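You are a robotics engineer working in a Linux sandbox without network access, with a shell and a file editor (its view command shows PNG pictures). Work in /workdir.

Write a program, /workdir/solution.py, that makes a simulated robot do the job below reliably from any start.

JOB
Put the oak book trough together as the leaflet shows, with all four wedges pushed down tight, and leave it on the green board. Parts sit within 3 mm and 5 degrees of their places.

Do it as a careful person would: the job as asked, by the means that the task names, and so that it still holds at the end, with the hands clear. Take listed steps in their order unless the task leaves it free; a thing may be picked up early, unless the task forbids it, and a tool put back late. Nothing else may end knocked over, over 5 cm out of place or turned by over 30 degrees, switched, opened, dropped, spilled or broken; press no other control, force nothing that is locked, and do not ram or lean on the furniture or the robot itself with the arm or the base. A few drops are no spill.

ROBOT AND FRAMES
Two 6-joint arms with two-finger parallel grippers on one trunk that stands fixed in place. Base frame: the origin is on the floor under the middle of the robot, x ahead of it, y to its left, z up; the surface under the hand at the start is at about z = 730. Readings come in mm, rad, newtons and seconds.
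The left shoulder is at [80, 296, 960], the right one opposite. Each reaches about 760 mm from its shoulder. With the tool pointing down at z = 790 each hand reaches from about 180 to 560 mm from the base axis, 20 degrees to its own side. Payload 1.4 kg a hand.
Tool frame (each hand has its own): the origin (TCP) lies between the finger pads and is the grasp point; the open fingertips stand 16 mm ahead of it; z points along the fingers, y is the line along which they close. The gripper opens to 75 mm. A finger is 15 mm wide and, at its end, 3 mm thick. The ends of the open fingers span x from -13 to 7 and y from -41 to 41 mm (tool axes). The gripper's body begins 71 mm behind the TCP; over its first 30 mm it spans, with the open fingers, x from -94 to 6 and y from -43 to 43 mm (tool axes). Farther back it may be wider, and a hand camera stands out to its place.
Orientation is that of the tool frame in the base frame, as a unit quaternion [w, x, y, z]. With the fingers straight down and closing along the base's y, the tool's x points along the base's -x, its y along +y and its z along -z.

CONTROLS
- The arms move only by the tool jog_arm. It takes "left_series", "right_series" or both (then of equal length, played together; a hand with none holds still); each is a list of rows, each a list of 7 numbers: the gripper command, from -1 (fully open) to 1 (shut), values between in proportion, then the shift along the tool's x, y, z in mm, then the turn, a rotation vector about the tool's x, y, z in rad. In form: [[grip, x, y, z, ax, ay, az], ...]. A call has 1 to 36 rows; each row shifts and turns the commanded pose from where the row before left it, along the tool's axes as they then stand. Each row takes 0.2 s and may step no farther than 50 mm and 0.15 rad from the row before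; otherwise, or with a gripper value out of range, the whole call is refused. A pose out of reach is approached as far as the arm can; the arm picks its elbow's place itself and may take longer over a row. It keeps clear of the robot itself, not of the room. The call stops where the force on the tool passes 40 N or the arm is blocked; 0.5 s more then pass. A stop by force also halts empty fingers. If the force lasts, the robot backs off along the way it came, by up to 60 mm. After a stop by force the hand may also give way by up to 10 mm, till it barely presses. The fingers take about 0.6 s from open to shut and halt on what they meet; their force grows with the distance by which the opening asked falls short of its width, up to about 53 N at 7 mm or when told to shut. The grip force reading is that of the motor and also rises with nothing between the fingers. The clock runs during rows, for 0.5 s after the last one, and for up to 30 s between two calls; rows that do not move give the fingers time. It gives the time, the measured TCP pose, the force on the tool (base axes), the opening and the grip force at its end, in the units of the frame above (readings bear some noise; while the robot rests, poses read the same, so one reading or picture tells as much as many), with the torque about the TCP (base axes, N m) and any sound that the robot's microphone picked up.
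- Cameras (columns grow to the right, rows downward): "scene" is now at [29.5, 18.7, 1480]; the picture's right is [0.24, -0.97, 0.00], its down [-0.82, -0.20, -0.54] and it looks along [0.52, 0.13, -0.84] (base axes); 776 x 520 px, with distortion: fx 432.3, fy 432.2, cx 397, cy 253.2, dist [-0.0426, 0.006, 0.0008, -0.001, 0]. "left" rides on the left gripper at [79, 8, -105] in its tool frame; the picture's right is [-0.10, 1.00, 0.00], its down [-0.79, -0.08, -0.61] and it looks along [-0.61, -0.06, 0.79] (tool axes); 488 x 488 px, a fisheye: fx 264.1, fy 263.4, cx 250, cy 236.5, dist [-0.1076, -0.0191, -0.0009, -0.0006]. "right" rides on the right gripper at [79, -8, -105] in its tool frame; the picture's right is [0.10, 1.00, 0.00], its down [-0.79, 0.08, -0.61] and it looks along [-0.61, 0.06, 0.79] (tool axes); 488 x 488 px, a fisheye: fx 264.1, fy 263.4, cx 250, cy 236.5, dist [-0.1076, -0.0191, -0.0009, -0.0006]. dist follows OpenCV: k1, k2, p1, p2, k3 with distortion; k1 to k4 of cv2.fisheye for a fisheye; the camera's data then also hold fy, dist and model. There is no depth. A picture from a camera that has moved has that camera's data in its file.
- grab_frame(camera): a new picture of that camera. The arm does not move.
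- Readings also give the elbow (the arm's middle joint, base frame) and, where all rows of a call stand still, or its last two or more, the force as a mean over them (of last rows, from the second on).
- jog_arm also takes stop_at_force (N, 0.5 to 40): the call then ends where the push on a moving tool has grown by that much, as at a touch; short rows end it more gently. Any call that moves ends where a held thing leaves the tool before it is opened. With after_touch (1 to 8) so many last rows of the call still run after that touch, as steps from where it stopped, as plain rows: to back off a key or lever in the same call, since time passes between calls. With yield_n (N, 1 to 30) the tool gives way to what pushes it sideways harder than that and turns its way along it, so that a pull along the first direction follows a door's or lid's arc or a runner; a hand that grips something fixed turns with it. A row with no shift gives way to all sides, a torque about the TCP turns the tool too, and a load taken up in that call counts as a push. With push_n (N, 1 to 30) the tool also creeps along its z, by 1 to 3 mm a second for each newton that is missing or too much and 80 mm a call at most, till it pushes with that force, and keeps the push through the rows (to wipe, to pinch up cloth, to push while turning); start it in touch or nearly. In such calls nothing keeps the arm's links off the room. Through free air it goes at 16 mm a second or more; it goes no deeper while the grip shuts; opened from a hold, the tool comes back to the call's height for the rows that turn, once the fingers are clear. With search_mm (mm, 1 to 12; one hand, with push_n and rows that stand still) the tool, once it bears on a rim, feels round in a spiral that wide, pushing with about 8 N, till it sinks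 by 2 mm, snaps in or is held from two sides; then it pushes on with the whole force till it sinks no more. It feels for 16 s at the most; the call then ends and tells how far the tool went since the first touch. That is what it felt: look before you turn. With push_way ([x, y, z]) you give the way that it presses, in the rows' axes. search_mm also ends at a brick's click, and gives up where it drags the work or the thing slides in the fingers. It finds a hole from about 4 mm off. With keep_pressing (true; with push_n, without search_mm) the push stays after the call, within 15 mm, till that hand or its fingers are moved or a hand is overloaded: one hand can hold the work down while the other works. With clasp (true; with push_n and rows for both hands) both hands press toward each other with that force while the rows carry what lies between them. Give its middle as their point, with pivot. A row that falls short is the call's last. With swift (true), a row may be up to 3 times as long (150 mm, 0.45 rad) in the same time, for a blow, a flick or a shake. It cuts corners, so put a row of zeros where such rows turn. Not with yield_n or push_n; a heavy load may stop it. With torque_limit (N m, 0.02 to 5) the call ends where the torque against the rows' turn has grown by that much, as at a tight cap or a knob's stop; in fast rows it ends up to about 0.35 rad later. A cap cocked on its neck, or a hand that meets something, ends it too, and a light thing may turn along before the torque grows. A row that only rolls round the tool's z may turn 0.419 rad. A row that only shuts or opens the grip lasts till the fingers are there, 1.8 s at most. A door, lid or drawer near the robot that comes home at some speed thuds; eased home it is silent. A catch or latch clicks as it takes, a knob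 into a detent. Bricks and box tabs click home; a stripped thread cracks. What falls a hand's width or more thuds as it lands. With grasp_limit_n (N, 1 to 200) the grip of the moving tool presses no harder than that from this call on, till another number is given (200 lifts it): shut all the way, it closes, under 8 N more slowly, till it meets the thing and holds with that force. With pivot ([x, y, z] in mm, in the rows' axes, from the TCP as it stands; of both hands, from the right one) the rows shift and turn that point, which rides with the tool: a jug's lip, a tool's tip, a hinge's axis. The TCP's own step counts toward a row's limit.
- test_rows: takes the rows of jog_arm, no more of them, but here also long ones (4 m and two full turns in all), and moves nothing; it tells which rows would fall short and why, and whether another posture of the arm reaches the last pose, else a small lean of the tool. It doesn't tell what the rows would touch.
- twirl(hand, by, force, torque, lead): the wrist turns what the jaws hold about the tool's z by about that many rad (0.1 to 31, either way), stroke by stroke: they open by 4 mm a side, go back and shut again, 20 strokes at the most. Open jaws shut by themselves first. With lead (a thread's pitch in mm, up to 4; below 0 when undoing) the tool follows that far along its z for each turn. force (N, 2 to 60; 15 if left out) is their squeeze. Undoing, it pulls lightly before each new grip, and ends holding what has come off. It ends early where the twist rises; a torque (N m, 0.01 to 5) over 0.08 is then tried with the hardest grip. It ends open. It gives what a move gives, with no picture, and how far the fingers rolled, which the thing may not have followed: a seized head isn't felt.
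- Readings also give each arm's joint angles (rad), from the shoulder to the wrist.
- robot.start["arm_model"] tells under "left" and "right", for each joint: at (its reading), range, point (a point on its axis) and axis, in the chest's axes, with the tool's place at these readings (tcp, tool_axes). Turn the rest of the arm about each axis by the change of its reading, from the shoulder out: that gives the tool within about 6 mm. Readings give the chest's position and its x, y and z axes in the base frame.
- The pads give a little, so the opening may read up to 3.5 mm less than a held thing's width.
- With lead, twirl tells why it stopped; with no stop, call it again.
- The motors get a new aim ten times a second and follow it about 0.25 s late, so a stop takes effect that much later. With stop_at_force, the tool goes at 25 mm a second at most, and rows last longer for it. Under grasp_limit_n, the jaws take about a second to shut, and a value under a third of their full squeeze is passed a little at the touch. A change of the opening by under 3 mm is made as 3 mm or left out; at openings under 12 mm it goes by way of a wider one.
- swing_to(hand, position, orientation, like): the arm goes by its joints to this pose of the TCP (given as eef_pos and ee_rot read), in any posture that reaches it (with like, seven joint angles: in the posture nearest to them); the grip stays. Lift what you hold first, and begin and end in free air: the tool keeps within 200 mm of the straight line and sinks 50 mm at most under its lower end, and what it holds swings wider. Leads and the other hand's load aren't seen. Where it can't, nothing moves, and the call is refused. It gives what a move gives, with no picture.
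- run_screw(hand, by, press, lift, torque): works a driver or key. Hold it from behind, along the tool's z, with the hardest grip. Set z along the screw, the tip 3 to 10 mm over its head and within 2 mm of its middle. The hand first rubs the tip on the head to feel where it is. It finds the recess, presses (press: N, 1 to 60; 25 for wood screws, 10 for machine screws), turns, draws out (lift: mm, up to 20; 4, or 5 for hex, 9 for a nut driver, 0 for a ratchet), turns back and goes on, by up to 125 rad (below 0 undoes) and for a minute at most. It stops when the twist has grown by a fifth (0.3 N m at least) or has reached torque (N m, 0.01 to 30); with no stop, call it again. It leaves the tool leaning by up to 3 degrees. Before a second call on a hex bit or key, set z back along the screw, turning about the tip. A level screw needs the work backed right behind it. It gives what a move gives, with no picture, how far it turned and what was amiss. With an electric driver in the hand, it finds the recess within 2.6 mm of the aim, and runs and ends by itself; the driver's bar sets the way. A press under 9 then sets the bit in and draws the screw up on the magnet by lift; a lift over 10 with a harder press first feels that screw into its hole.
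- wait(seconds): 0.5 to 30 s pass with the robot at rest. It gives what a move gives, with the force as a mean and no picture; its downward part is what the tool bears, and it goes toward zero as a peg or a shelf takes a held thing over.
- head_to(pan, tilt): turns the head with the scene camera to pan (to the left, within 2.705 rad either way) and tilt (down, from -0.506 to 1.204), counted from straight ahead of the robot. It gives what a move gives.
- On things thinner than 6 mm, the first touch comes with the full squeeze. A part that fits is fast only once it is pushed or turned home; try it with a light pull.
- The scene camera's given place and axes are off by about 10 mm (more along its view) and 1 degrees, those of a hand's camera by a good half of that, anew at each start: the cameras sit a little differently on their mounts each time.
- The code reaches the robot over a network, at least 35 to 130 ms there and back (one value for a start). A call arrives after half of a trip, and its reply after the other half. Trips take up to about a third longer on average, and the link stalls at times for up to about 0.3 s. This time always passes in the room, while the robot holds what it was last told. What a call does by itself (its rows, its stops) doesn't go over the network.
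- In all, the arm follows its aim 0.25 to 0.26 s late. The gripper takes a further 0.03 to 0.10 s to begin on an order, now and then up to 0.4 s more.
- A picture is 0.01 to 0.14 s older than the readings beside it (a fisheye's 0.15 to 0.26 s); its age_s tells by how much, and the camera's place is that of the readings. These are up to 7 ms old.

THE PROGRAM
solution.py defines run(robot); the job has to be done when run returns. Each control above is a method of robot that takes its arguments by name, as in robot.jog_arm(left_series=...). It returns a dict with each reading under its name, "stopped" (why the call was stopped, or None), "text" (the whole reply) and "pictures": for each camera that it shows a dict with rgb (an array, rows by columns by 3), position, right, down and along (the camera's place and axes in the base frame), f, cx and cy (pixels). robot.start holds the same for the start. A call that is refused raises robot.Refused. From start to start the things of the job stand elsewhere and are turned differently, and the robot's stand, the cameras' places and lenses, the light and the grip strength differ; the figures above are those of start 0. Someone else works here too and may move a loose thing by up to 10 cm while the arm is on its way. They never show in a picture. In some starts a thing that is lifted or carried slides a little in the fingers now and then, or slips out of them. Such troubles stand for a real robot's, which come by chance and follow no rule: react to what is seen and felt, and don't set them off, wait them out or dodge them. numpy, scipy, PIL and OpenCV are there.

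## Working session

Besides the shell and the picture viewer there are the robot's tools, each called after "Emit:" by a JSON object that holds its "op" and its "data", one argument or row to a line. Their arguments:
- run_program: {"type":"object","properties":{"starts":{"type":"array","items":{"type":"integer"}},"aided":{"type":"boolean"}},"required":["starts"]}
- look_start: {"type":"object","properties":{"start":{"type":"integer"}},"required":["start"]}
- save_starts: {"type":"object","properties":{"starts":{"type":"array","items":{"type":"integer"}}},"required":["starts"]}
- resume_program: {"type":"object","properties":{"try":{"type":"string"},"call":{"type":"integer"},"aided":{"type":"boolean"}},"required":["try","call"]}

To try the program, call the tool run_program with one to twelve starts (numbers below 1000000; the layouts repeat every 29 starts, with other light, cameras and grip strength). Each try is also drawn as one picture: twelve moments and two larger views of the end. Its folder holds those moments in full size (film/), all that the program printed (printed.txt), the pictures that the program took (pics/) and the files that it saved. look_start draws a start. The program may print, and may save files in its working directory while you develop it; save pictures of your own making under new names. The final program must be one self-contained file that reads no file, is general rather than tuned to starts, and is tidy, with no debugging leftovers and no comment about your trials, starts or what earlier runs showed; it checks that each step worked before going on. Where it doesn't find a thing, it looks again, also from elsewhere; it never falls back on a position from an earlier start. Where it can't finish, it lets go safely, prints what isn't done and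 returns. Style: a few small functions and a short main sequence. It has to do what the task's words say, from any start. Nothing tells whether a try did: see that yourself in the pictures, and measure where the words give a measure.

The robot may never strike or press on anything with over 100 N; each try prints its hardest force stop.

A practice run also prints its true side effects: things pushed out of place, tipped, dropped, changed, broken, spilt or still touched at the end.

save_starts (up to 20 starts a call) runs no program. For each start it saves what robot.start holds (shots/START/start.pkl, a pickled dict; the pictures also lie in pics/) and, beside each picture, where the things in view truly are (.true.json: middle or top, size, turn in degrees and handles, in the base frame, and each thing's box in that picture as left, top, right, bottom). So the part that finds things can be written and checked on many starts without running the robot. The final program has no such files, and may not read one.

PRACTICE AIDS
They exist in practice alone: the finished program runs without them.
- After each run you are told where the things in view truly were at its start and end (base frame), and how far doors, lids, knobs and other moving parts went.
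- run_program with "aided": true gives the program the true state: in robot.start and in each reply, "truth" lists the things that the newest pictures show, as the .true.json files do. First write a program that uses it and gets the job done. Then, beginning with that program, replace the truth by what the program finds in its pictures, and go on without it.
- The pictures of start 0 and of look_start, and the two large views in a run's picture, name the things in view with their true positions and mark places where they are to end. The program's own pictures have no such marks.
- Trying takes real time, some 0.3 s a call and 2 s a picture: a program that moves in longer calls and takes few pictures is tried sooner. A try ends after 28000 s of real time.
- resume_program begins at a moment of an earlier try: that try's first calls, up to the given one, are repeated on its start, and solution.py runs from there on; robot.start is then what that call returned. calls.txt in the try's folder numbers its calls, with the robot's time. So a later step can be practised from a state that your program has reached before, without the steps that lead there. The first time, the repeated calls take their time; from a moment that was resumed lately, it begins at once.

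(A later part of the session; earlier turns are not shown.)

```bash
cd /workdir; cat src/e_hand.py src/g_move.py
```

```text
# ---------------------------------------------------------------- the hands

FRICTION = np.array([7, 23, 18, 10, 14, 9]) * 1e-3
FIRST_LEAD = 1.15 * np.array([FRICTION, FRICTION])
JITTER = np.array([1.2, 3, 3.5, 1.7, 1.3, 1.5]) * 1e-3
STIFFNESS = np.array([80, 80, 80, 10, 10, 10]) * 1e3
SUBSETS = [np.flatnonzero(s) for s in itertools.product((0, 1), repeat=6)][1:]


class Trouble(Exception):
    """A step did not go as it should; `part` is one that has to be found again."""

    def __init__(self, message, part=None):
        super().__init__(message)
        self.part = part


def read_pose(reply, side):
    w, x, y, z = reply[side + "_ee_rot"]
    return pose(reply[side + "_eef_pos"], Rotation.from_quat([x, y, z, w]).as_matrix())


class Hand(Thing):
    """An arm with its gripper and camera. Its pose is the true one, as far as the pictures have shown it."""

    def __init__(self, robot, side):
        super().__init__(side + " hand", read_pose(robot.start, side))
        self.robot, self.side, self.sign = robot, side, SIDES[side]
        self.attach(None, 6, 2)
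        self.other, self.seen_at = None, self.at
        self.camera = Thing(side, camera_pose(robot.start["pictures"][side]))
        self.camera.attach(self, 4.5, 0.5)
        self.fingers = {s: Thing("finger", self.T, FINGERS[s], self) for s in (1, -1)}
        self.palm = Thing("palm", self.T, PALM, self)
        self.aim, self.grip, self.burden, self.unbent = self.T, -1.0, None, None
        self.load, self.hold, self.width, self.standing, self.firm = None, None, 0.0, False, False
        self.lead = FIRST_LEAD.copy()
        self.bias, self.base, self.offsets = np.zeros(12), np.eye(4), np.zeros(6)
        self.doubt = np.diag(np.r_[[0.04] * 6, [12] * 3, [0.03] * 3]) ** 2
        self.update(robot.start)

    def update(self, reply):
        self.reply, self.opening = reply, reply[self.side + "_opening"]
        self.q = joints_for(self.side, read_pose(reply, self.side))[0]
        self.place(self.pose_at(self.q))
        for s, finger in self.fingers.items():
            finger.place(self.T @ shift(y=s * self.opening / 2))

    def pose_at(self, q):
        return self.base @ links(self.side, q + self.offsets)[-1]

    def joints(self, T):
        q, stretch = joints_for(self.side, inv(self.base) @ T)
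        q = q - self.offsets
        return q, min(stretch, joints_for(self.side, links(self.side, q)[-1])[1])

    def jacobian(self, point, q):
        T = self.pose_at(q)
        return lever(point - T[:3, 3]) @ np.column_stack([gap(T, self.pose_at(q + 1e-4 * e)) / 1e-4 for e in np.eye(6)])

    def expect(self):
        """Before a picture: the farther the hand has gone since the last one, the less of what that showed still holds."""
        far, self.seen_at = min(norm(self.at - self.seen_at) / 100, 1), self.at
        if not self.burden:
            self.offsets = self.offsets + (0.1 + 0.3 * far) * (self.bias[:6] - self.offsets)
        self.place(self.pose_at(self.q))
        self.attach(None, 3 + 3 * far, 1 + far)

    def learn(self, unloaded):
        """Takes in a measured pose: the arm's joint offsets and the lie of its base follow from it."""
        foot = shift(60, 300 * self.sign, 900)
        if unloaded:
            miss = gap(self.base @ links(self.side, self.q + self.bias[:6])[-1], self.T)
            H = np.hstack([self.jacobian(self.at, self.q), lever(self.at - foot[:3, 3])])
            gain = self.doubt @ H.T @ np.linalg.inv(H @ self.doubt @ H.T + np.diag([4.0] * 3 + [0.016] * 3) ** 2)
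            self.bias += gain @ miss
            self.doubt -= gain @ H @ self.doubt
            self.base = moved(foot, self.bias[6:]) @ inv(foot)
        self.offsets = joints_for(self.side, inv(self.base) @ self.T)[0] - self.q

    def rows(self, aims):
        """The rows that take the arm's aim through these joint angles."""
        rows = []
        for q in aims:
            for T in between(self.aim, links(self.side, q)[-1], 42):
                step, self.aim = inv(self.aim) @ T, T
                rows.append([self.grip, *step[:3, 3].tolist(), *rotvec(step).tolist()])
        return rows

    def relax(self):
        """Makes the arm's aim the pose where it stands."""
        self.aim = read_pose(self.reply, self.side)
        with contextlib.suppress(self.robot.Refused):
            self.update(self.robot.swing_to(hand=self.side, position=self.reply[self.side + "_eef_pos"], orientation=self.reply[self.side + "_ee_rot"]))

    def bend(self, q, forces):
        """How far the aim has to lie from joint angles q to put forces (base axes) on points that ride with the tool."""
        T = self.pose_at(q)
        J = self.jacobian(T[:3, 3], q)
        return sum(force @ (lever(apply(T @ inv(self.T), point) - T[:3, 3]) @ J)[:3] for point, force in forces) / STIFFNESS

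    def droop(self, q):
        """The bend that bears the load and puts the burden on it. A load that stands on the board is only kept upright."""
        if not self.load:
            return np.zeros(6)
        forces = [(apply(p.T, p.shape.corners.mean(0)), WEIGHT[p.name] * Z) for p in self.load.family()]
        if self.standing:
            forces.append((self.load.at, -Z - sum(force for _, force in forces)))
        if self.burden:
            forces.append((apply(self.T, self.burden[0]), self.burden[1]))
        return self.bend(q, forces)

    def sag(self, q):
        return (self.lead[0] - self.lead[1]) * 0.35 + self.droop(q)

    def aims(self, path):
        """Aims that take the arm through these joint angles, each joint led by its friction, and let it rest at the last."""
        steps = np.diff([self.q] + list(path), axis=0)
        aims = [q + self.sag(q) + 0.8 * FRICTION * np.tanh(step / 0.002) for q, step in zip(path, steps)]
        return aims + [aims[-1], path[-1] + self.sag(path[-1])]

    def follow(self, path):
        play({self: self.aims(path)})

    def glide(self, T, step=12):
        glide({self: T}, step)

    def nudge(self, T, point, weights):
        """One short pulse toward a nearby pose, on the joints that do it most surely. Gives whether it moved any."""
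        J = weights @ self.jacobian(point, self.q)
        miss = weights @ lever(point - self.at) @ gap(self.T, T)
        doubt = 0.1 * np.sum(J ** 2, axis=0)
        options = [(miss @ miss, np.zeros(6))]
        for some in SUBSETS:
            step, part = np.zeros(6), J[:, some]
            step[some] = np.linalg.solve(part.T @ part + np.diag(doubt[some]), part.T @ miss)
            options.append((np.sum((J @ step - miss) ** 2) + doubt @ step ** 2 + np.sum((part * JITTER[some]) ** 2), step))
        step = min(options, key=lambda o: o[0])[1] * 1.1
        if not step.any():
            return False
        way, before = np.sign(step), self.q
        used = ((way < 0).astype(int), np.arange(6))
        pulse = self.droop(before) + way * self.lead[used] + step + step.clip(-0.008, 0.008)
        play({self: [before + np.where(way == 0, self.sag(before), pulse), before + step + self.sag(before)]})
        went = self.q - before
        short = 0.7 * (np.abs(step) - went * way)
        self.lead[used] += np.abs(way) * np.where(went * way < 0.001, np.maximum(short, 0.002), short).clip(-0.008, 0.008)
        crept = (way == 0) * (went - went.clip(-0.003, 0.003))
        self.lead = (self.lead + np.outer((-1, 1), crept.clip(-0.008, 0.008))).clip(0.3 * FRICTION, 2.5 * FRICTION)
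        return True

    def settle(self, T, within, point=None, axes=np.eye(3), tries=8):
        """Nudges till a point that rides with the tool is where pose T has it, within so many mm along the axes and degrees about them."""
        tip = apply(inv(self.T), self.at if point is None else point)
        weights = np.kron(np.diag([1, np.degrees(1)]), axes.T) / np.reshape(within, (-1, 1))
        for _ in range(tries):
            point = apply(self.T, tip)
            if norm(weights @ lever(point - self.at) @ gap(self.T, T)) < 1 or not self.nudge(T, point, weights):
                break

    def set_opening(self, mm):
        self.grip = float(np.clip(1 - mm / 37.5, -1, 1))
        send({self: [[self.grip, 0, 0, 0, 0, 0, 0]] * 3})

    def balls(self, T, opening):
        """Centres and radii of balls that stand for the gripper, camera, wrist and forearm at a tool pose."""
        elbow, forearm, wrist, _ = (self.base @ P for P in links(self.side, joints_for(self.side, inv(self.base) @ T)[0]))
        camera = apply(inv(self.T) @ self.camera.T, -20 * Z)
        fingers = FINGER_POINTS + [0, opening / 2, 0]
        half = max(43, opening / 2 + 22) - 12
        palm = box(np.linspace(-85, -5, 5), np.linspace(-half, half, 5), (-76, -90))
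        groups = [(apply(T, np.vstack([fingers, fingers * [1, -1, 1]])), 0), (apply(T, palm), 13),
                  (apply(T, box([-44], [0], (-115, -140))), 32), (apply(T, [camera]), 19),
                  (apply(T, np.linspace(camera, (-15, 0, -121), 6)), 6), ([wrist[:3, 3]], 44),
                  (np.linspace(forearm[:3, 3], elbow[:3, 3], 6), 42)]
        return np.vstack([g for g, _ in groups]), np.concatenate([np.full(len(g), r) for g, r in groups])


def send(series):
    """Sends each hand its rows. Both hands are read afterwards, since one may have pushed the other."""
    hand = next(iter(series))
    reply = hand.robot.jog_arm(**{h.side + "_series": rows for h, rows in series.items()})
    hand.update(reply)
    hand.other.update(reply)
    return reply


def play(aims):
    """Takes the aims of one hand or both through joint angles, one every 0.2 s."""
    series = {hand: hand.rows(path) for hand, path in aims.items()}
    count, first = max(map(len, series.values())), next(iter(aims))
    for k in range(0, count, 36):
        reply = send({hand: (rows + [[hand.grip, 0, 0, 0, 0, 0, 0]] * (count - len(rows)))[k:k + 36] for hand, rows in series.items()})
        if reply["stopped"] or "out of reach" in reply["text"]:
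            for hand in (first, first.other):  # a stop resets the aims of both arms
                hand.relax()
            raise Trouble(f"the arm was stopped: {reply['stopped'] or 'out of reach'}")


def glide(goals, step):
    """Takes one hand or both straight to their goals, so many mm a row."""
    play({hand: hand.aims([hand.joints(P)[0] for P in between(hand.T, T, step)]) for hand, T in goals.items()})


def brace(hands, point, force):
    """From their next move on, the first hand puts a force (base axes) on a point and the second holds against it."""
    for hand, sign in zip(hands, (1, -1)):
        hand.unbent = hand.unbent if hand.burden else hand.offsets
        hand.burden = apply(inv(hand.T), point), sign * force


def let_up(hands):
    """The hands that are braced stop pressing together, and stay where they are."""
    goals = {hand: hand.T for hand in hands if hand.burden}
    for hand in goals:
        hand.burden, hand.offsets = None, hand.unbent
    if goals:
        glide(goals, 12)


def push(hands, point, force, sway=0.0):
    """The first hand bears on a point with a force for a moment, by bending its soft joints, and the second holds against it.

    With sway, a side force circles round the force's line and grows to so many newtons."""
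    def aim(hand, force):
        bend = hand.bend(hand.q, [(point, force)])
        return hand.q + hand.sag(hand.q) + bend + FRICTION * np.tanh(bend / FRICTION)
    way = force / norm(force)
    side = np.cross(way, X) / norm(np.cross(way, X))
    circles = [force + sway * (k + 6) / 23 * apply(spin(way, 60 * k), side) for k in range(18 * bool(sway))]
    for forces in ([force * k / 4 for k in range(1, 5)] + circles + [force] * 2, [force * 0.6, force * 0.3, 0 * force, 0 * force]):
        play({hand: [aim(hand, sign * f) for f in forces] for hand, sign in zip(hands, (1, -1))})


# ---------------------------------------------------------------- moving about

# Room that is left to the leaflet behind the board and to other things beside it, in the board's axes.
SURROUNDS = Shape([box((190, 600), (-900, 900), (0, 280)), box((100, 600), (-900, -515), (0, 220))], pitch=50)
# The robot's trunk and shoulders, which it will not take its hands near.
TRUNK = Shape([box((-200, 172), (-412, 412), (600, 868))] + [box((-20, 140), (y - 70, y + 70), (600, 985)) for y in (300, -300)], pitch=50)
DETOURS = sorted(box((0, -50, -120), (0, 45, 110), (0, 30, 70, 120, 190)), key=norm)


def clearance(bench, hand, T, opening=None, skip=(), alone=False):
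    """The smallest gap (mm) between anything else and the hand with what it carries, at tool pose T."""
    centres, radii = hand.balls(T, hand.opening if opening is None else opening)
    as_read = links(hand.side, joints_for(hand.side, inv(hand.base) @ T)[0] - hand.offsets)[-1]
    gaps = [(TRUNK.distance(apply(as_read @ inv(T), centres)) - radii).min() - 3]
    parts = [p for p in bench.parts if p not in skip]
    gaps.append((centres[:, 2] - np.where(radii > 0, radii, -12)).min() - BOARD_Z)
    carried = [p for p in parts if p in hand.family()]
    for part in carried:
        points = apply(T @ inv(hand.T) @ part.T, part.shape.points[::7])
        centres, radii = np.vstack([centres, points]), np.r_[radii, 0.025 * norm(points - T[:3, 3], axis=1)]
        gaps.append(points[:, 2].min() + 12 - BOARD_Z)
    gaps.append((SURROUNDS.distance(apply(inv(bench.board.T), centres)) - radii).min())
    gaps += [(p.shape.distance(apply(inv(p.T), centres)) - radii).min() for p in parts if p not in carried]
    if not alone:
        theirs, their_radii = hand.other.balls(hand.other.T, hand.other.opening)
        gaps.append((cdist(centres, theirs) - radii[:, None] - their_radii).min() - 5)
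    return min(gaps)


def ease(bench, hand, poses, opening=None, skip=()):
    """Ratings of the hand's reach and room at these poses: 1 or more is ample, below 0 it cannot be there."""
    yield from (hand.joints(T)[1] / 0.25 for T in poses)
    yield from (clearance(bench, hand, T, opening, skip, True) / 10 for T in poses)


def choose(options, ratings):
    """The first of the options whose ratings are all ample, else the one whose worst is best; and that rating."""
    best = None, -np.inf
    for option in options:
        worst = 1
        for rating in ratings(option):
            worst = min(worst, rating)
            if worst < best[1] + 0.05:
                break
        else:
            best = option, worst
            if worst > 0.95:
                break
    return best


def detours(hand, T):
    """Joint angles at pose T and round it: nearer to the robot, out to the hand's own side and higher up."""
    around = [hand.joints(pose(offset * (1, hand.sign, 1)) @ T)[0] for offset in DETOURS]
    return around[:1] + [q.clip(LOW + (0.1, 0.1, 0.62, 0.1, 0.1, 0.1), HIGH - 0.1) for q in around[1:]]


def over_board(bench, hand, q):
    """A rating that is low for a load at the board's front edge or beyond: if it fell there, it would be out of reach."""
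    return 0.3 if hand.load and (inv(bench.board.T) @ hand.pose_at(q))[0, 3] < -135 else 1


def leg(hand, start, end):
    """Joint angles from one posture to another, a row's step apart."""
    change = gap(hand.pose_at(start), hand.pose_at(end))
    count = int(max(norm(change[:3]) / 25, norm(change[3:]) / 0.11, np.abs(end - start).max() / 0.1) + 0.99)
    return list(np.linspace(start, end, count + 1)[1:])


def travel(bench, hand, goal):
    """Takes the hand to a pose by the shortest way that is free."""
    ends = [(P[:3, 3], clearance(bench, hand, P)) for P in (hand.T, goal)]
    if hand.joints(goal)[1] < 0 or ends[1][1] < -12:
        raise Trouble(f"the {hand.name} cannot reach its place")
    least = min(5, *(room for _, room in ends)) - 3
    stops = detours(hand, hand.T) + detours(hand, goal)
    places, last = np.array([hand.pose_at(q)[:3, 3] for q in stops]), len(DETOURS)

    def rate(i, j):
        yield over_board(bench, hand, stops[j]) if j % last else 1
        path = [stops[i]] + leg(hand, stops[i], stops[j])
        halves = [q for a, b in zip(path, path[1:]) for q in ((a + b) / 2, b)]
        for P in map(hand.pose_at, halves[2::5] + halves):
            wanted = min(20, *(room + 0.3 * norm(P[:3, 3] - at) - 2 for at, room in ends))
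            yield (clearance(bench, hand, P) - least) / (wanted - least)
    worst = functools.cache(lambda i, j: min(rate(i, j), default=1))
    routes = sorted(([0, i, last + j, last] for i in range(last) for j in range(last)), key=lambda r: norm(np.diff(places[r], axis=0), axis=1).sum())
    route, rating = choose(routes, lambda r: itertools.chain([worst(*r[:2]), worst(*r[2:])], rate(*r[1:3])))
    if rating < 0:
        raise Trouble(f"the {hand.name} has no free way")
    hand.follow([q for i, j in zip(route, route[1:]) for q in leg(hand, stops[i], stops[j])] or [hand.q])


def make_way(bench, hand, goal, onward=None):
    """Moves the hand aside, or on toward its next place, where the other hand with its load would come too near it at that goal."""
    other, now = hand.other, hand.other.T

    def ratings(q):
        for T in (goal, now):
            other.place(T)
            room = clearance(bench, hand, hand.pose_at(q))
            other.place(now)
            yield room / 15
    if min(ratings(hand.q)) < 1:
        stops = detours(hand, hand.T) if onward is None else sum(zip(detours(hand, onward), detours(hand, hand.T)), ())
        stop, _ = choose(stops, lambda q: itertools.chain([over_board(bench, hand, q)], ratings(q)))
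        travel(bench, hand, hand.pose_at(stop))


def park(bench, hand):
    travel(bench, hand, shift(290, 440 * hand.sign, 1000) @ tool(-45 * hand.sign, 25))


def viewpoints(bench):
    """Pictures of the board: from the head, then from each empty hand held over it."""
    yield bench.view(bench.head.camera)
    for y, hand in itertools.product((200, 0), bench.hands):
        if not hand.load:
            places = [bench.board.T @ shift(x, hand.sign * (y - nearer), 190) @ tool(0, -10) for nearer in (0, 70, -70, -140, 140) for x in (0, -60, -120)]
            place, rating = choose(places, lambda T: ease(bench, hand, [T]))
            if rating > 0.3:
                travel(bench, hand, place)
                bench.look(hand)
                yield bench.views[0]
                park(bench, hand)


def find_again(bench):
    """Finds the lost parts, and any others that are not where they were thought to be."""
    for view in viewpoints(bench):
        bench.relink()
        loose = sorted((p for p in bench.parts if p.lineage()[-1] in bench.parts), key=lambda p: len(p.lineage()))
        fit([view], loose, {p: p.freedom(2) for p in loose}, bench.blockers() + [p for p in bench.parts if p not in loose], FINE[2:])
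        doubted = [p for p in loose if p in bench.lost or (p.found < 0.75 and p.in_view > 25 and not view.fisheye)]
        for part in doubted:
            part.found = 0
        bench.lost = [p for p in doubted if not search(bench, view, p)]
        if not bench.lost:
            return rejoin(bench)
    raise Trouble(f"the {bench.lost[0].name} was not found")


def survey(bench):
    """Finds the board, the parts and the hands."""
    for hand in bench.hands:
        hand.glide(shift(z=1000 - hand.at[2]) @ hand.T, 25)
        bench.board.place(shift(450, 50, BOARD_Z))
        park(bench, hand)
    for pan, tilt in ((None, None), (0, 1.0), (0.4, 1.0), (-0.4, 1.0)):
        if tilt:
            bench.robot.head_to(pan=pan, tilt=tilt)
            bench.head.place(camera_pose(bench.robot.grab_frame(camera="scene")["pictures"]["scene"]))
        view = bench.view(bench.head.camera)
        if find_board(bench, view):
            break
    else:
        raise Trouble("the green board was not found")
    bench.lost = [p for p in (*bench.bars, *bench.ends, bench.block) if not search(bench, view, p)]
    things = [bench.board] + bench.parts
    fit([view], things, {t: t.freedom(2) for t in things} | {bench.head: bench.head.freedom(20)}, bench.blockers(), FINE[2:])
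    for hand in bench.hands:
        for yaw in (45, 25, 60):
            if locate_hand(bench, hand):
                break
            travel(bench, hand, shift(310, 380 * hand.sign, 980) @ tool(-yaw * hand.sign, 10))
        else:
            raise Trouble(f"the {hand.name}'s camera does not make out the board")
    if bench.lost:
        find_again(bench)
    bench.ends.sort(key=lambda end: -end.at[1])
```

```bash
cd /workdir; cat src/h_grip.py src/z_main.py
```

```text
# ---------------------------------------------------------------- taking, carrying and letting go

# Each part's width between fingers that close along its x, y or z, and the room left on either side as they come and go.
WIDTHS = {"shelf": (58, 0, 18), "rail": (18, 0, 44), "end": (0, 18, 0), "block": (0, 44, 0), "wedge": (7.6, 12.3, WEDGE_LENGTH)}
ROOM = {"shelf": 8.5, "rail": 11, "end": 14, "block": 12, "wedge": 10}
WEDGE_OPENING = WIDTHS["wedge"][0] + 2 * ROOM["wedge"]
# An upright wedge is held low down to hand it over, and by its head to drive it on the left (1) or right (-1).
LOW_GRASP = shift(0, -7, 42.5) @ tool(-90, -45)
HEAD_GRASP = {side: shift(0, 11 * side, 66) @ tool(-90 * side, 45) for side in (1, -1)}


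def width_at(part, grasp):
    return WIDTHS[part.name][np.abs(grasp[:3, 1]).argmax()]


def opening_for(part, grasp):
    return width_at(part, grasp) + 2 * ROOM[part.name]


def grasps(hand, part):
    """Tool poses, in the part's axes, in which the hand can hold it as it lies."""
    up = part.T[2, :3]
    if part.name == "end":
        return [shift(-18, 0, 98) @ tool(0, pitch) for pitch in (35, 20, 50)] * bool(up[2] > 0.7)
    if part.name == "block":
        return [shift(-55, 0, 24) @ tool(0, pitch) for pitch in (30, 15, 45)]
    if part.name == "wedge":
        return [spin(Z, turn) @ LOW_GRASP for turn in (0, 180)] if up[2] > 0.7 else pinches(part, 22, (0, 180), (0, 20, -20))
    return straddles(hand, part, {"left": (0, -25), "right": (-25, -50)}[hand.side], (28, 40, 15))


def straddles(hand, bar, places, pitches):
    """Grasps across a bar at these places along it, with the hand leaning to its own side."""
    lying = spin(Y, 0 if bar.T[2, 2] > 0.7 else -90)
    return [lying @ shift(0, y, 9) @ tool(-90 * hand.sign, pitch) for y in places for pitch in pitches]


def pinches(wedge, along, yaws, pitches):
    """Grasps with the fingertips on a wedge that lies flat, so far from its tip; at yaw 0 they close across it."""
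    up = wedge.T[2, :3]
    across = np.cross(up, Z) / norm(np.cross(up, Z))
    lying = pose((0, 0, along), np.column_stack([np.cross(across, up), across, up]))
    return [lying @ shift(z=abs(pitch) / 9) @ tool(yaw, pitch) @ shift(z=-12.5) for pitch in pitches for yaw in yaws]


def rough_grasps(hand, part):
    """Grasps that will do to move a part elsewhere."""
    if part.name in BODY:
        return straddles(hand, part, (0, 25, -25, 50, -50), (28, 40, 15, 43, 0))
    if part.name != "wedge":
        return grasps(hand, part)
    if part.T[2, 2] > 0.7:
        return [shift(z=50) @ tool(yaw, pitch) for pitch in (0, 30, -30, 55, -55) for yaw in (0, 90, 180, 270)]
    return [g for along, yaws in ((32, (0, 180, 90, 270)), (12, (0, 180)), (52, (0, 180))) for g in pinches(part, along, yaws, (0, 25, -25, 42, -42))]


def backed(part, T, mm):
    """Tool pose T, drawn back from a part. From a bar it goes straight up, which keeps the camera off an end that stands by."""
    return shift(z=mm) @ T if part.name in BODY else T @ shift(z=-mm)


def best_grasp(bench, hand, part, T, options=None):
    """The easiest grasp on the part, were it at pose T, and its rating."""
    def ratings(grasp):
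        return ease(bench, hand, [backed(part, T @ grasp, mm) for mm in (0, 30, 65)], opening_for(part, grasp), part.family())
    return choose(options or grasps(hand, part), ratings)


def off_by(hand, T):
    miss = gap(hand.T, T)
    return norm(np.r_[miss[:3], 50 * miss[3:]])


def gauge(bench, wedge):
    """Finds in the last picture how deep a wedge sits in its slot. Mainly its two ends show that, so each depth is tried."""
    bar, seat = bench.joints[wedge]
    others = [p for p in bench.parts if p is not wedge] + bench.blockers()

    def hits_less_misses(T):
        wedge.place(T)
        fit(bench.views, [wedge], {wedge: wedge.freedom()}, others, FINE[-2:])
        return (2 * wedge.found - 1) * wedge.in_view
    hits_less_misses(max((bar.T @ slot_of(bar.name, np.sign(seat[1, 3]), depth) for depth in np.arange(TIGHT + 1, 8, -1.5)), key=hits_less_misses))


def come_near(bench, hand, part, grasp):
    """Brings the open hand in front of its grasp on a part, and makes sure of the part from there.

    From afar a hand arrives a good way off, most of all the first time, and a loose part may have been moved.
    So the hand first stops where it has room for both."""
    before, front, room = part.T, inv(part.T) @ backed(part, part.T @ grasp, 65), 14 if hand.width else 40
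    top = 0 if part.parent else corners_of(bench, part, part.T)[:, 2].max() + 16
    stops = map(hand.pose_at, detours(hand, part.T @ front))
    first, _ = choose(stops, lambda T: np.divide([T[2, 3] - top, clearance(bench, hand, T)], room))
    for k in range(4):
        travel(bench, hand, part.T @ front if k else first)
        hand.set_opening(opening_for(part, grasp))
        bench.look(hand)
        if part in bench.wedges and bench.host(part) in bench.bars:
            gauge(bench, part)
        elif part.found < 0.75 and not part.parent:
            search(bench, bench.views[0], part)
        if norm(gap(before, part.T)[3:]) > 0.6:
            raise Trouble(f"the {part.name} lies otherwise than it did")
        if part.found > 0.5 and off_by(hand, part.T @ front) < 22:
            return
    raise Trouble(f"the {part.name} is not where it was", part)


def take(bench, hand, part, grasp):
    """Closes the hand on a part; `grasp` is the tool's pose in the part's axes."""
    come_near(bench, hand, part, grasp)
    within = 1 if part.name == "wedge" else 1.6
    for back in (25, 0, 0, 0):
        goal, seen_at = backed(part, part.T @ grasp, back), part.at
        if off_by(hand, goal) < 1.5 * within:
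            break
        if off_by(hand, goal) > 12:
            hand.glide(backed(part, goal, 4), 12 if back else 4)
        hand.settle(goal, 3 if back else within)
        bench.look(hand)
        if norm(part.at - seen_at) > 12 or (part.found < 0.5 and (back or part not in bench.wedges)):
            raise Trouble(f"the {part.name} has moved", part)
        if not back and off_by(hand, part.T @ grasp) > 11:
            raise Trouble(f"the {hand.name} does not get round the {part.name}")
    hand.set_opening(0)
    hand.width = width_at(part, grasp)
    if abs(hand.opening + 1 - hand.width) > 3:
        raise Trouble(f"the {hand.name} missed the {part.name}", None if part in bench.joints else part)
    if part is bench.block and not part.handled:
        bench.block_home = flat(part.T)
    hand.load, hand.hold, hand.standing, hand.firm, part.handled = part, apply(inv(part.T), hand.at), True, False, True
    bench.relink()


def carry_to(hand, T):
    """The tool pose that brings the hand's load to pose T."""
    return T @ inv(hand.load.T) @ hand.T


def has_dropped(hand):
    return hand.load and hand.opening < hand.width - 4.5


def check_hold(hand):
    """Makes sure that the hand still has its load. A hold that has gone bad is told once: it still serves to put the load down."""
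    part = hand.load
    if has_dropped(hand):
        raise Trouble(f"the {hand.name} has lost the {part.name}", part)
    if hand.hold is None or hand.firm:
        return
    if share_found(part.family())[0] < 0.4 or (part.name == "end" and norm(apply(part.T, hand.hold) - hand.at) > 14):
        hand.hold = None
        raise Trouble(f"the {part.name} has slid in the {hand.name}", part)


def lift(bench, hand, mm):
    hand.standing = False
    hand.glide(shift(z=mm) @ hand.T, 8)
    bench.look(hand)
    check_hold(hand)


def release(bench, hand):
    """Opens the hand and draws it back."""
    part, hand.load = hand.load, None
    hand.follow([hand.q])
    hand.set_opening(hand.width + 2 * ROOM[part.name])
    bench.relink()
    hand.glide(backed(part, hand.T, 45))
    bench.look(hand)


def corners_of(bench, part, T):
    """The corners of a part and of what hangs on it, were it at pose T."""
    return np.vstack([apply(T @ inv(part.T) @ p.T, p.shape.corners) for p in part.family() if p in bench.parts])


def resting(bench, part, T):
    """Pose T, tipped about its x axis till a bar that sticks out of it touches the board too."""
    if bench.shelf not in part.family()[1:] or bench.ends[1] in part.family():
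        return T
    edge = T @ shift(y=-END_HALF)
    _, y, z = apply(inv(edge), corners_of(bench, part, T)).T
    return edge @ pose(turn=X * np.min(z[y < -100] / -y[y < -100])) @ inv(edge) @ T


def on_board(bench, points):
    return (np.abs(apply(inv(bench.board.T), points)[:, :2]) < (162, 375)).all()


def spots(bench, part, yaws):
    """Places on the board for a part: where it is, then the others from the nearest on."""
    places = [bench.board.T @ shift(x, y) @ spin(Z, yaw) for x in range(-90, 91, 15) for y in range(-340, 261, 20) for yaw in yaws]
    places.sort(key=lambda T: norm(T[:2, 3] - part.at[:2]) + 3 * abs(heading(inv(flat(part.T)) @ T)))
    return [T for T in [flat(part.T)] + places if on_board(bench, corners_of(bench, part, T))]


def stand(bench, hand, T):
    """Sets the load on the board at pose T and keeps hold of it."""
    if not hand.standing or norm(hand.load.at - T[:3, 3]) > 5:
        if hand.standing:
            lift(bench, hand, 8)
        travel(bench, hand, shift(z=7) @ carry_to(hand, T))
        bench.look(hand)
        check_hold(hand)
        hand.glide(shift(z=1) @ carry_to(hand, T), 3)
        hand.standing = True
    hand.glide(carry_to(hand, T), 3)
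    bench.look(hand)


def put_down(bench, hand, T):
    stand(bench, hand, T)
    if bench.shelf in hand.load.family()[1:]:
        stand(bench, hand, resting(bench, hand.load, flat(hand.load.T)))
    release(bench, hand)


def room_round(part, T, others):
    """How near a part with what hangs on it would come to the others, were it at pose T."""
    points = np.vstack([apply(T @ inv(part.T) @ p.T, p.shape.points[::7]) for p in part.family()])
    return min(p.shape.distance(apply(inv(p.T), points)).min() for p in others)


def handiest(bench, hands, part):
    """The easiest rough grasp on a part by any of these hands, its rating and that hand."""
    return max(((*best_grasp(bench, hand, part, part.T, rough_grasps(hand, part)), hand) for hand in hands), key=lambda way: way[1])


def relocate(bench, mover, grasp, part, suits):
    """The mover takes a part to the nearest place that `suits` rates well."""
    if mover.load:
        set_aside(bench, mover)
    lie = inv(flat(part.T)) @ part.T
    take(bench, mover, part, grasp)

    def ratings(T):
        yield from ease(bench, mover, [carry_to(mover, T)], mover.opening + 17)
        yield suits(T)
    yaws = range(0, 360, 45) if part in bench.wedges else (0, -12, -24)
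    put_down(bench, mover, choose([T @ lie for T in spots(bench, part, yaws)], ratings)[0])
    park(bench, mover)


def make_room(bench, part):
    """Moves the nearest of the part's neighbours away, of those that stand free."""
    free = [p for p in (*bench.bars, *bench.ends, bench.block) if p not in bench.joints and p.lineage()[-1] in bench.parts]
    gaps = {p: room_round(part, part.T, p.lineage()[-1].family()) for p in free if p is not part}
    for neighbour in sorted((p for p in gaps if gaps[p] < 60 and bench.ends[1] not in p.lineage()[-1].children), key=gaps.get):
        grasp, rating, mover = handiest(bench, bench.hands, neighbour)
        if rating > -0.3:
            return relocate(bench, mover, grasp, neighbour, lambda T: room_round(neighbour, T, [part]) / 80)


def fetch(bench, hand, part):
    """Takes a part. Where the hand cannot get at it well, it is first put in a better place."""
    if hand.load is part:
        return
    if hand.load:
        set_aside(bench, hand)
    grasp, rating = best_grasp(bench, hand, part, part.T)
    if rating < 0.4 and part not in bench.joints and part is not bench.host(bench.shelf):
        rough, better, mover = handiest(bench, (hand.other, hand), part)
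        if better > max(rating + 0.2, -0.3):
            relocate(bench, mover, rough, part, lambda T: 1.3 * best_grasp(bench, hand, part, T)[1])
            grasp, rating = best_grasp(bench, hand, part, part.T)
    if rating < -0.3:
        make_room(bench, part)
        raise Trouble(f"the {hand.name} cannot get at the {part.name}", part)
    take(bench, hand, part, grasp)


def set_aside(bench, hand):
    """Puts the hand's load down on the nearest free place; a wedge well away from the rest, as it may topple."""
    part, small = hand.load, hand.load in bench.wedges

    def ratings(T):
        if small:
            yield room_round(part, T, set(bench.parts) - {part}) / 65
        yield from ease(bench, hand, [backed(part, carry_to(hand, T), mm) for mm in (0, 45)], hand.opening + 20)
    if not hand.standing:
        lie = min(LIES[part.name], key=lambda L: max((L @ inv(part.T) @ hand.T)[2, 2], -0.55))
        places = [resting(bench, part, T @ lie) for T in spots(bench, part, range(0, 360, 45) if small else (0, -20, 20))]
        stand(bench, hand, choose(places, ratings)[0])
    if bench.shelf in part.family()[1:]:
        stand(bench, hand, resting(bench, part, flat(part.T)))
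    release(bench, hand)


# ---------------------------------------------------------------- the job


def open_steps(bench):
    """What is still to do, in the leaflet's order: words, function and arguments."""
    (left, right), (shelf, rail), right_end = bench.hands, bench.bars, bench.ends[1]
    order = [(shelf, None), (shelf, left), (rail, None), (rail, left), (right_end, None), (shelf, right), (rail, right)]
    if right_end in bench.joints:  # the left wedges work loose while the bars hang on them, so they get a second push
        order.sort(key=lambda step: step[1] is left)
    for part, hand in order:
        wedged = bench.wedge_in(part, 1) if part in bench.bars else any(bench.wedge_in(bar, -1) for bar in bench.bars)
        if hand and bench.wedge_in(part, hand.sign) not in bench.tight:
            yield f"wedging the {part.name} on the {hand.side}", fasten, hand, part
        elif not hand and (part not in bench.joints or (shortfall(bench, part) > 4 and not wedged)):
            yield f"putting the {part.name} on", join, part
    home = bench.block_home
    if home is not None and (norm(bench.block.at - home[:3, 3]) > 25 or abs(heading(inv(home) @ bench.block.T)) > 18):
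        yield "putting the wedge block back", move_block, home


def get_clear(bench, hand, keep=False):
    """Takes a hand away from the work. It keeps what it holds only if told to, and only in free air."""
    part = hand.load
    let_up(bench.hands)
    if has_dropped(hand):
        hand.load = None
        bench.lost.append(part)
        if part not in bench.joints:
            T = resting(bench, part, flat(part.T)) if part.name == "end" else part.T
            part.place(shift(z=BOARD_Z - corners_of(bench, part, T)[:, 2].min()) @ T)
        bench.relink()
    if hand.load in bench.joints:
        release(bench, hand)
    elif hand.load and (hand.standing or not keep):
        set_aside(bench, hand)
    elif not hand.load and clearance(bench, hand, hand.T) < 25:
        hand.set_opening(hand.opening + 14)
        hand.glide(hand.T @ shift(z=-40))
    park(bench, hand)


def recover(bench, afresh):
    """Clears the view and finds again what is not where it was thought to be; if it can, before a load is put down near that."""
    for hand in sorted(bench.hands, key=lambda h: bool(h.load) and not has_dropped(h)):
        hand.lead = FIRST_LEAD.copy()
        keep = not afresh and hand.load in bench.wedges and hand.load not in bench.lost
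        if hand.load and not hand.other.load and not has_dropped(hand) and not hand.standing and set(bench.lost) - {hand.load}:
            with contextlib.suppress(Trouble):
                find_again(bench)
        get_clear(bench, hand, keep)
    find_again(bench)


def assemble(bench):
    """Does the open steps one after the other, and takes stock after any trouble."""
    tries, troubled = collections.Counter(), False
    while steps := list(open_steps(bench)):
        words, step, *arguments = steps[0]
        tries[words] += 1
        if tries[words] > 8:
            raise Trouble(f"{words} fails again and again")
        try:
            if troubled:
                recover(bench, tries[words] > 3)
                troubled = False
                tries[words] -= 1
            else:
                step(bench, *arguments)
        except Trouble as trouble:
            print(f"While {words}: {trouble}")
            bench.lost += [trouble.part] * bool(trouble.part)
            troubled = True


def run(robot):
    bench = Bench(robot)
    try:
        survey(bench)
        assemble(bench)
    except (Trouble, robot.Refused) as trouble:
        print("Stopped:", trouble)
    for hand in (bench.right, bench.left):
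        try:
            get_clear(bench, hand)
        except (Trouble, robot.Refused):
            hand.set_opening(75)
    print("Not done: " + "; ".join(words) if (words := [s[0] for s in open_steps(bench)]) else "The trough is together and wedged.")
```

```bash
cd /workdir; cat src/i_join.py src/j_wedge.py
```

```text
# ---------------------------------------------------------------- tenons into mortises

# How far off a nose may be as it is led in, and at first (mm, degrees).
TENON_AIM, WEDGE_AIM, ROUGH_AIM = np.array([(0.9, 1.1, 0.9, 1.8, 1.2, 1.8), (0.6, 1.2, 0.8, 2.2, 1.8, 1.8), (3, 3, 3, 1.3, 1.3, 1.3)])
# Where a nose is aimed in one attempt after the other: across the board's length and square to that (mm).
ASIDES = np.array([(0, 0), (0, 0), (-1.4, 0), (0, 1.6), (1.4, 0), (0, -1.6)])


def feed(bench, hands, target, nose, aside, slide=None):
    """Tries to lead the nose of the first hand's load into its hole while the second holds against it; gives whether it is in.

    `target(depth)` is the load's pose that many mm in. A miss along `slide` has to be taken out by force."""
    hand, part = hands[0], hands[0].load
    axis, within, eyes = (-Z, WEDGE_AIM, hands) if part in bench.wedges else (Y, TENON_AIM, (*hands, bench.head))
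    off, strain, waiting = pose(aside[0] * X + aside[1] * np.cross(X, axis)), 0, within + np.r_[2 * np.abs(axis), 0, 0, 0]

    def aim(depth, within, tries):
        hand.settle(carry_to(hand, target(depth) @ off), within, apply(part.T, nose), part.T[:3, :3], tries)

    def miss_at(depth, off):
        bench.look(*eyes)
        check_hold(hand)
        miss = misfit(part, target(depth) @ off, nose)
        if norm(miss[:3]) > 45:
            raise Trouble(f"the hole for the {part.name} is not where it was")
        return miss
    for k in range(6):
        miss = miss_at(-3, off)
        if (np.abs(miss) < waiting).all():
            break
        if norm(miss[:3]) > 12:
            hand.glide(carry_to(hand, target(-8)), 4)
        if slide is None:
            aim(-3, ROUGH_AIM, 3)
        elif k:
            strain -= 0.25 * np.clip(miss[:3] @ slide, -3, 3)
            brace(hands, apply(part.T, nose), strain * part.T[:3, :3] @ slide)
            glide({h: h.T for h in hands}, 12)
        aim(-3, 0.8 * waiting, 6)
    lead = hand.lead.copy()  # what is learnt in contact does not hold in free air
    aim(3.5, within, 5)
    hand.lead = lead
    for newtons in (2, 3.5, 5):
        push(hands, apply(part.T, nose), newtons * part.T[:3, :3] @ axis, 2.2 if part in bench.wedges else 1.5)
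        miss = miss_at(0, np.eye(4))[:3]
        depth, beside = miss @ axis, np.abs(miss - axis * (miss @ axis))
        if not 0 < depth < 3.5 or (beside > 2.5 * within[:3]).any():
            break
    let_up(hands)
    if depth > 3.5 and norm(beside) < 9:
        return True
    aim(-6, ROUGH_AIM, 3)
    return False


def tipped(T, degrees):
    """An end at pose T, tipped about the outer edge of its feet."""
    return T @ shift(y=END_HALF) @ spin(X, degrees) @ shift(y=-END_HALF)


def bring_together(bench, part):
    """With the part in the right hand and the left end in the left, takes both to where they can be joined and wedged."""
    (left, right), end = bench.hands, bench.ends[0]
    work = [p for p in bench.parts if p in end.family()]

    def held(T):
        return tipped(T, -4) if part.name == "end" else resting(bench, end, T)

    def approach(T):
        way = [(0, ENTRY + y) for y in (18, -54, 40, 0, -18, -36)] + [(50, ENTRY + 40), (100, ENTRY + 40)] * (part.name == "rail")
        return [carry_to(right, held(T) @ seat_of(part.name) @ shift(-x, -y)) for x, y in way]

    def ratings(T):
        yield 1 if on_board(bench, apply(T @ seat_of(part.name), part.shape.corners)) else -1
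        if part.name == "end":
            for hand, kind in itertools.product(bench.hands, MORTISE):
                yield from ease(bench, hand, wedge_poses(T @ seat_of(kind), kind, hand.sign)[hand is left:], WEDGE_OPENING, work + [part])
        else:
            poses = wedge_poses(T @ spin(X, 6) @ seat_of(part.name), part.name, 1)
            yield from (max(r, 0.6) for r in ease(bench, left, poses, WEDGE_OPENING, work + [part]))
        yield from ease(bench, right, approach(T), skip=work)
        yield from ease(bench, left, [carry_to(left, held(T))], skip=[part])
    site, rating = choose(spots(bench, end, (0, -10, 10, -20)), ratings)
    if rating < 0:
        raise Trouble(f"there is no room to put the {part.name} on")
    make_way(bench, right, carry_to(left, held(site)), approach(site)[2])
    stand(bench, left, held(site))
    travel(bench, right, approach(flat(end.T))[0])


def start_bar(bench, bar):
    """Starts the shelf's or the rail's tenon in the left end. At the touch, the shoulder's play lets it stray to the back."""
    def target(depth):
        return bench.ends[0].T @ seat_of(bar.name) @ shift(y=depth - ENTRY)
    if not any(feed(bench, bench.hands[::-1], target, (0, TIP, 0), aside - (0.7, 0)) for aside in ASIDES):
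        raise Trouble(f"the {bar.name} does not enter")


def level(bench):
    """The left hand tips the left end till the bars' free tips stand a little higher than in the finished trough."""
    left, end = bench.left, bench.ends[0]
    for _ in range(5):
        bench.look(*bench.hands, bench.head)
        low = min(apply(bar.T, (0, -TIP, 0))[2] - BOARD_Z - MORTISE[bar.name][1] for bar in bench.bars)
        if 6 < low < 17:
            return
        tilt = np.degrees(end.T[2, 1] + (low - 11) / 283)
        left.settle(carry_to(left, tipped(flat(end.T), tilt)), (2.5, 2.5, 2.5, 0.5, 0.5, 0.5), end.at, tries=4)


def stray(bar, end):
    """How far beyond its play a tenon that has entered seems to lie from the middle of its mortise: an error of seeing."""
    off = apply(inv(end.T) @ bar.T, (0, sunk(bar, end, -1) / 2 - TIP, 0))[[0, 2]] - MORTISE[bar.name]
    return (off - off.clip(-0.6, 0.6)).clip(-1.5, 1.5)


def start_end(bench, end):
    """Starts the right end on both tenons: held aslant, it takes up the one that hangs lower first."""
    host, asides = bench.ends[0], {bar: itertools.cycle(ASIDES @ [(1.1, -1.1), (1, 1)]) for bar in bench.bars}

    def slanted(depth):
        lead = -10 if len(out) == 2 else np.clip(8 - depth, 0, 13)
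        mouth = pose(apply(bar.T, (0, depth - TIP, 0)), host.T[:3, :3])
        return mouth @ pose(turn=np.cross(way, Y) * lead / (way @ way)) @ shift(-x, -END_HALF, -z)
    for _ in range(9):
        out = [bar for bar in bench.bars if sunk(bar, end, -1) < 3]
        if not out:
            return
        if len(out) == 2:
            level(bench)
        bar = min(out, key=lambda b: misfit(b, host.T @ seat_of(b.name), (0, -TIP, 0))[2])
        other, (x, z) = bench.bars[bar is bench.shelf], MORTISE[bar.name]
        way = seat_of(other.name)[:3, 3] - seat_of(bar.name)[:3, 3]
        aside, slide = (next(asides[bar]), None) if other in out else (next(asides[bar]) - stray(other, end), way / norm(way))
        feed(bench, bench.hands[::-1], slanted, (x, END_HALF, z), aside, slide)
    raise Trouble("the right end does not take up both tenons")


def shortfall(bench, part):
    """How far a bar or the right end is from its shoulders."""
    if part in bench.bars:
        return ENTRY - sunk(part, bench.ends[0], 1)
    return ENTRY - min(sunk(bar, part, -1) for bar in bench.bars)


def press_home(bench, part):
    """Both hands slide the part up to its shoulders, pressing against each other as hard as it takes."""
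    (left, right), end = bench.hands, bench.ends[0]
    site, tilt = flat(end.T), np.degrees(end.T[2, 1])
    x, z = MORTISE.get(part.name, (12, 72))
    newtons, short, right.standing = 1.5, shortfall(bench, part), False
    for _ in range(14):
        wanted = max(short - 12, -3)
        T = tipped(site, tilt * max(wanted, 0) / ENTRY) if part.name == "end" else resting(bench, end, site)
        brace((right, left), apply(end.T, (x, -END_HALF, z)), newtons * T[:3, 1])
        glide({left: carry_to(left, T), right: carry_to(right, T @ seat_of(part.name) @ shift(y=-wanted))}, 4)
        bench.look(left, right)
        check_hold(right)
        before, short = short, shortfall(bench, part)
        if short < 0.8 or (short < 3 and before - short < 0.4 and newtons > 4.5):
            break
        newtons = np.clip(newtons + np.clip((short - wanted) / 4, -1, 2), 1, 12)
    right.standing = part.name == "end"
    let_up(bench.hands)
    bench.look(left, right)


def join(bench, part):
    """Puts the shelf, the rail or the right end onto what the left hand holds by the left end."""
    (left, right), end = bench.hands, bench.ends[0]
    fetch(bench, right, part)
    if part not in bench.joints and right.standing:
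        lift(bench, right, 8 if part.name == "end" else 25)
    fetch(bench, left, end)
    if part not in bench.joints:
        bring_together(bench, part)
        try:
            (start_bar if part in bench.bars else start_end)(bench, part)
        except Trouble:
            let_up(bench.hands)
            right.glide(carry_to(right, part.T @ shift(y=-30)), 5)
            raise
        bench.joints[part] = bench.seats(part)[0]
    press_home(bench, part)
    release(bench, right)
    if part.name == "end":
        bench.tight.clear()
        release(bench, left)


# ---------------------------------------------------------------- wedges


def wedge_poses(T, kind, side):
    """The tool poses that it takes to wedge a bar that lies at pose T."""
    tight = T @ slot_of(kind, side) @ HEAD_GRASP[side]
    return [T @ slot_of(kind, side, -30) @ shift(y=25 * side) @ HEAD_GRASP[side], tight, tight @ shift(z=-65)]


def move_block(bench, T):
    fetch(bench, bench.right, bench.block)
    put_down(bench, bench.right, T)


def draw_wedge(bench):
    """The right hand draws the nearest wedge from the block; it first turns the block its way where it has to."""
    right, block = bench.right, bench.block
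    wedges = sorted((w for w in bench.wedges if bench.host(w) is block), key=lambda w: w.at[0])
    holds = [LOW_GRASP if side > 0 else HEAD_GRASP[side] for side in (1, -1) for bar in bench.bars if not bench.wedge_in(bar, side)]

    def ratings(T):
        for wedge, grasp in zip(wedges, holds):
            P = T @ inv(block.T) @ wedge.T @ grasp
            yield from ease(bench, right, [P, P @ shift(z=-65), shift(z=40) @ P], WEDGE_OPENING, block.family())
    if min(ratings(block.T)) < 0.5:
        fetch(bench, right, block)
        place, _ = choose(spots(bench, block, (-8, -16, -24, -35, 0)),
                          lambda T: itertools.chain(ratings(T), ease(bench, right, [carry_to(right, T) @ shift(z=-back) for back in (0, 33)], 68)))
        move_block(bench, place)
    take(bench, right, wedges[0], holds[0])
    del bench.joints[wedges[0]]
    lift(bench, right, 40)


def lay_by(bench, bar):
    """The left hand lays the work down where it can get at the bar's left slot."""
    left, end = bench.left, bench.ends[0]

    def ratings(T):
        return ease(bench, left, wedge_poses(T @ inv(end.T) @ bar.T, bar.name, 1), WEDGE_OPENING, end.lineage()[-1].family())
    if left.load is end or min(ratings(end.T)) < 0.2:
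        fetch(bench, left, end)
        place, _ = choose(spots(bench, end, (0, 10, 20)), lambda T: itertools.chain(
            (1.5 * r for r in ratings(resting(bench, end, T))), ease(bench, left, [carry_to(left, resting(bench, end, T))])))
        put_down(bench, left, place)


def hand_over(bench, giver, taker):
    """The taker gets the wedge by its head, from whichever side the giver leaves free."""
    wedge, grasp = giver.load, HEAD_GRASP[taker.sign]
    holds = [spin(Z, turn) @ inv(wedge.T) @ giver.T for turn in (0, 180)]
    turns = [spin(Z, yaw) @ spin(axis, lean) for lean in (0, 35, -35, 70, -70) for axis in (X, Y)[not lean:] for yaw in (0, 20, -20, 50, -50, 90, -90)]
    places = [(bench.board.T @ shift(x, y, z) @ turn, hold) for turn in turns for z in (70, 110, 160)
              for hold in holds if hold[:3, 2] @ grasp[:3, 2] < 0.4
              for x in (-40, 0, -80, 40, -130) for y in (-100, -60, -140, -20, -180, 20, 60, -220)]

    def ratings(option):
        T, hold = option
        yield from ease(bench, giver, [T @ hold, T @ hold @ shift(z=-45)])
        yield from ease(bench, taker, [T @ grasp, T @ grasp @ shift(z=-65)], WEDGE_OPENING, [wedge])
    best, rating = choose(places, ratings)
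    if rating < 0:
        raise Trouble("the wedge cannot be handed over as it is held", wedge)
    place, hold = best
    wedge.place(giver.T @ inv(hold))
    make_way(bench, taker, place @ hold)
    travel(bench, giver, place @ hold)
    bench.look(giver)
    check_hold(giver)
    take(bench, taker, wedge, grasp)
    taker.standing = False
    release(bench, giver)


def pick_up(bench, hand, wedge):
    """The hand takes a loose wedge by its head if that stands on its tip within reach; else the other hand fetches it."""
    head = HEAD_GRASP[hand.sign]
    grasp, rating = best_grasp(bench, hand, wedge, wedge.T, [head, spin(Z, 180) @ head])
    if wedge.T[2, 2] > 0.7 and rating > 0.2:
        wedge.place(wedge.T @ grasp @ inv(head))
        take(bench, hand, wedge, head)
    else:
        hand = hand.other
        fetch(bench, hand, wedge)
    lift(bench, hand, 40)


def supply_wedge(bench, hand, bar):
    """Gets a wedge into the hand, held by its head: one that is already loose, else one from the block."""
    if hand.load in bench.wedges and off_by(hand, hand.load.T @ HEAD_GRASP[hand.sign]) > 15:
        set_aside(bench, hand)
    loose = [w for w in bench.wedges if w not in bench.joints]
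    if not loose:
        draw_wedge(bench)
    if hand is bench.left and hand.load not in bench.wedges:
        lay_by(bench, bar)
    if not any(h.load in bench.wedges for h in bench.hands):
        pick_up(bench, hand, loose[0])
    if hand.load not in bench.wedges:
        hand_over(bench, hand.other, hand)


def in_slot(bench, bar, side, depth):
    """The pose of a wedge that is so far down the bar's slot on that side."""
    return bar.T @ slot_of(bar.name, side, depth, ENTRY - sunk(bar, bench.ends[side < 0], side))


def start_wedge(bench, hand, bar):
    """Starts the wedge that the hand holds into the bar's slot on its side."""
    side, target = hand.sign, functools.partial(in_slot, bench, bar, hand.sign)
    make_way(bench, hand.other, carry_to(hand, target(-20)))
    travel(bench, hand, carry_to(hand, target(-30) @ shift(y=25 * side)))
    hand.firm = False
    bench.look(hand)
    check_hold(hand)
    hand.firm = True  # against the dark slot the wedge shows badly, so this last free view of it has to do
    hand.glide(carry_to(hand, target(-10) @ shift(y=4 * side)), 6)
    if not any(feed(bench, [hand], target, (0, 0, 0), aside * (0.8, side)) for aside in ASIDES):
        hand.glide(carry_to(hand, target(-25)), 5)
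        raise Trouble("the wedge does not enter")
    bench.joints[hand.load] = bar, slot_of(bar.name, side)


def drive(bench, hand, bar):
    """Leads the held wedge down the outer side of its slot, then pushes it tight, a little toward the trough so as not to tip that."""
    wedge, side, hand.firm = hand.load, hand.sign, True
    for k, newtons in enumerate((9, 14, 18, 14, 18)):
        axes = flat(bar.T)[:3, :3]
        if bench.height(wedge) > 8:
            if k:
                hand.glide(shift(z=4) @ hand.T)
            brace([hand], wedge.at, axes @ (0, 0.8 * side, -1.5))
            depths = np.arange(TIGHT, TIGHT - bench.height(wedge), -3)[::-1]
            hand.follow([hand.joints(carry_to(hand, in_slot(bench, bar, side, depth)))[0] for depth in depths])
            let_up([hand])
        push([hand], apply(wedge.T, (0, 0, 58)), newtons * axes @ (0, -0.14 * side, -1), 3.0 * (k > 2))
        bench.look(hand)
        check_hold(hand)
        if k and bench.height(wedge) < 1:
            break
    if bench.height(wedge) > 3:
        raise Trouble("the wedge does not go down")


def fasten(bench, hand, bar):
    """Wedges the bar tight on the hand's side."""
    wedge = bench.wedge_in(bar, hand.sign)
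    if wedge:
        if hand.load:
            set_aside(bench, hand)
        take(bench, hand, wedge, HEAD_GRASP[hand.sign])
    else:
        supply_wedge(bench, hand, bar)
        start_wedge(bench, hand, bar)
    drive(bench, hand, bar)
    bench.tight.append(hand.load)
    release(bench, hand)
```

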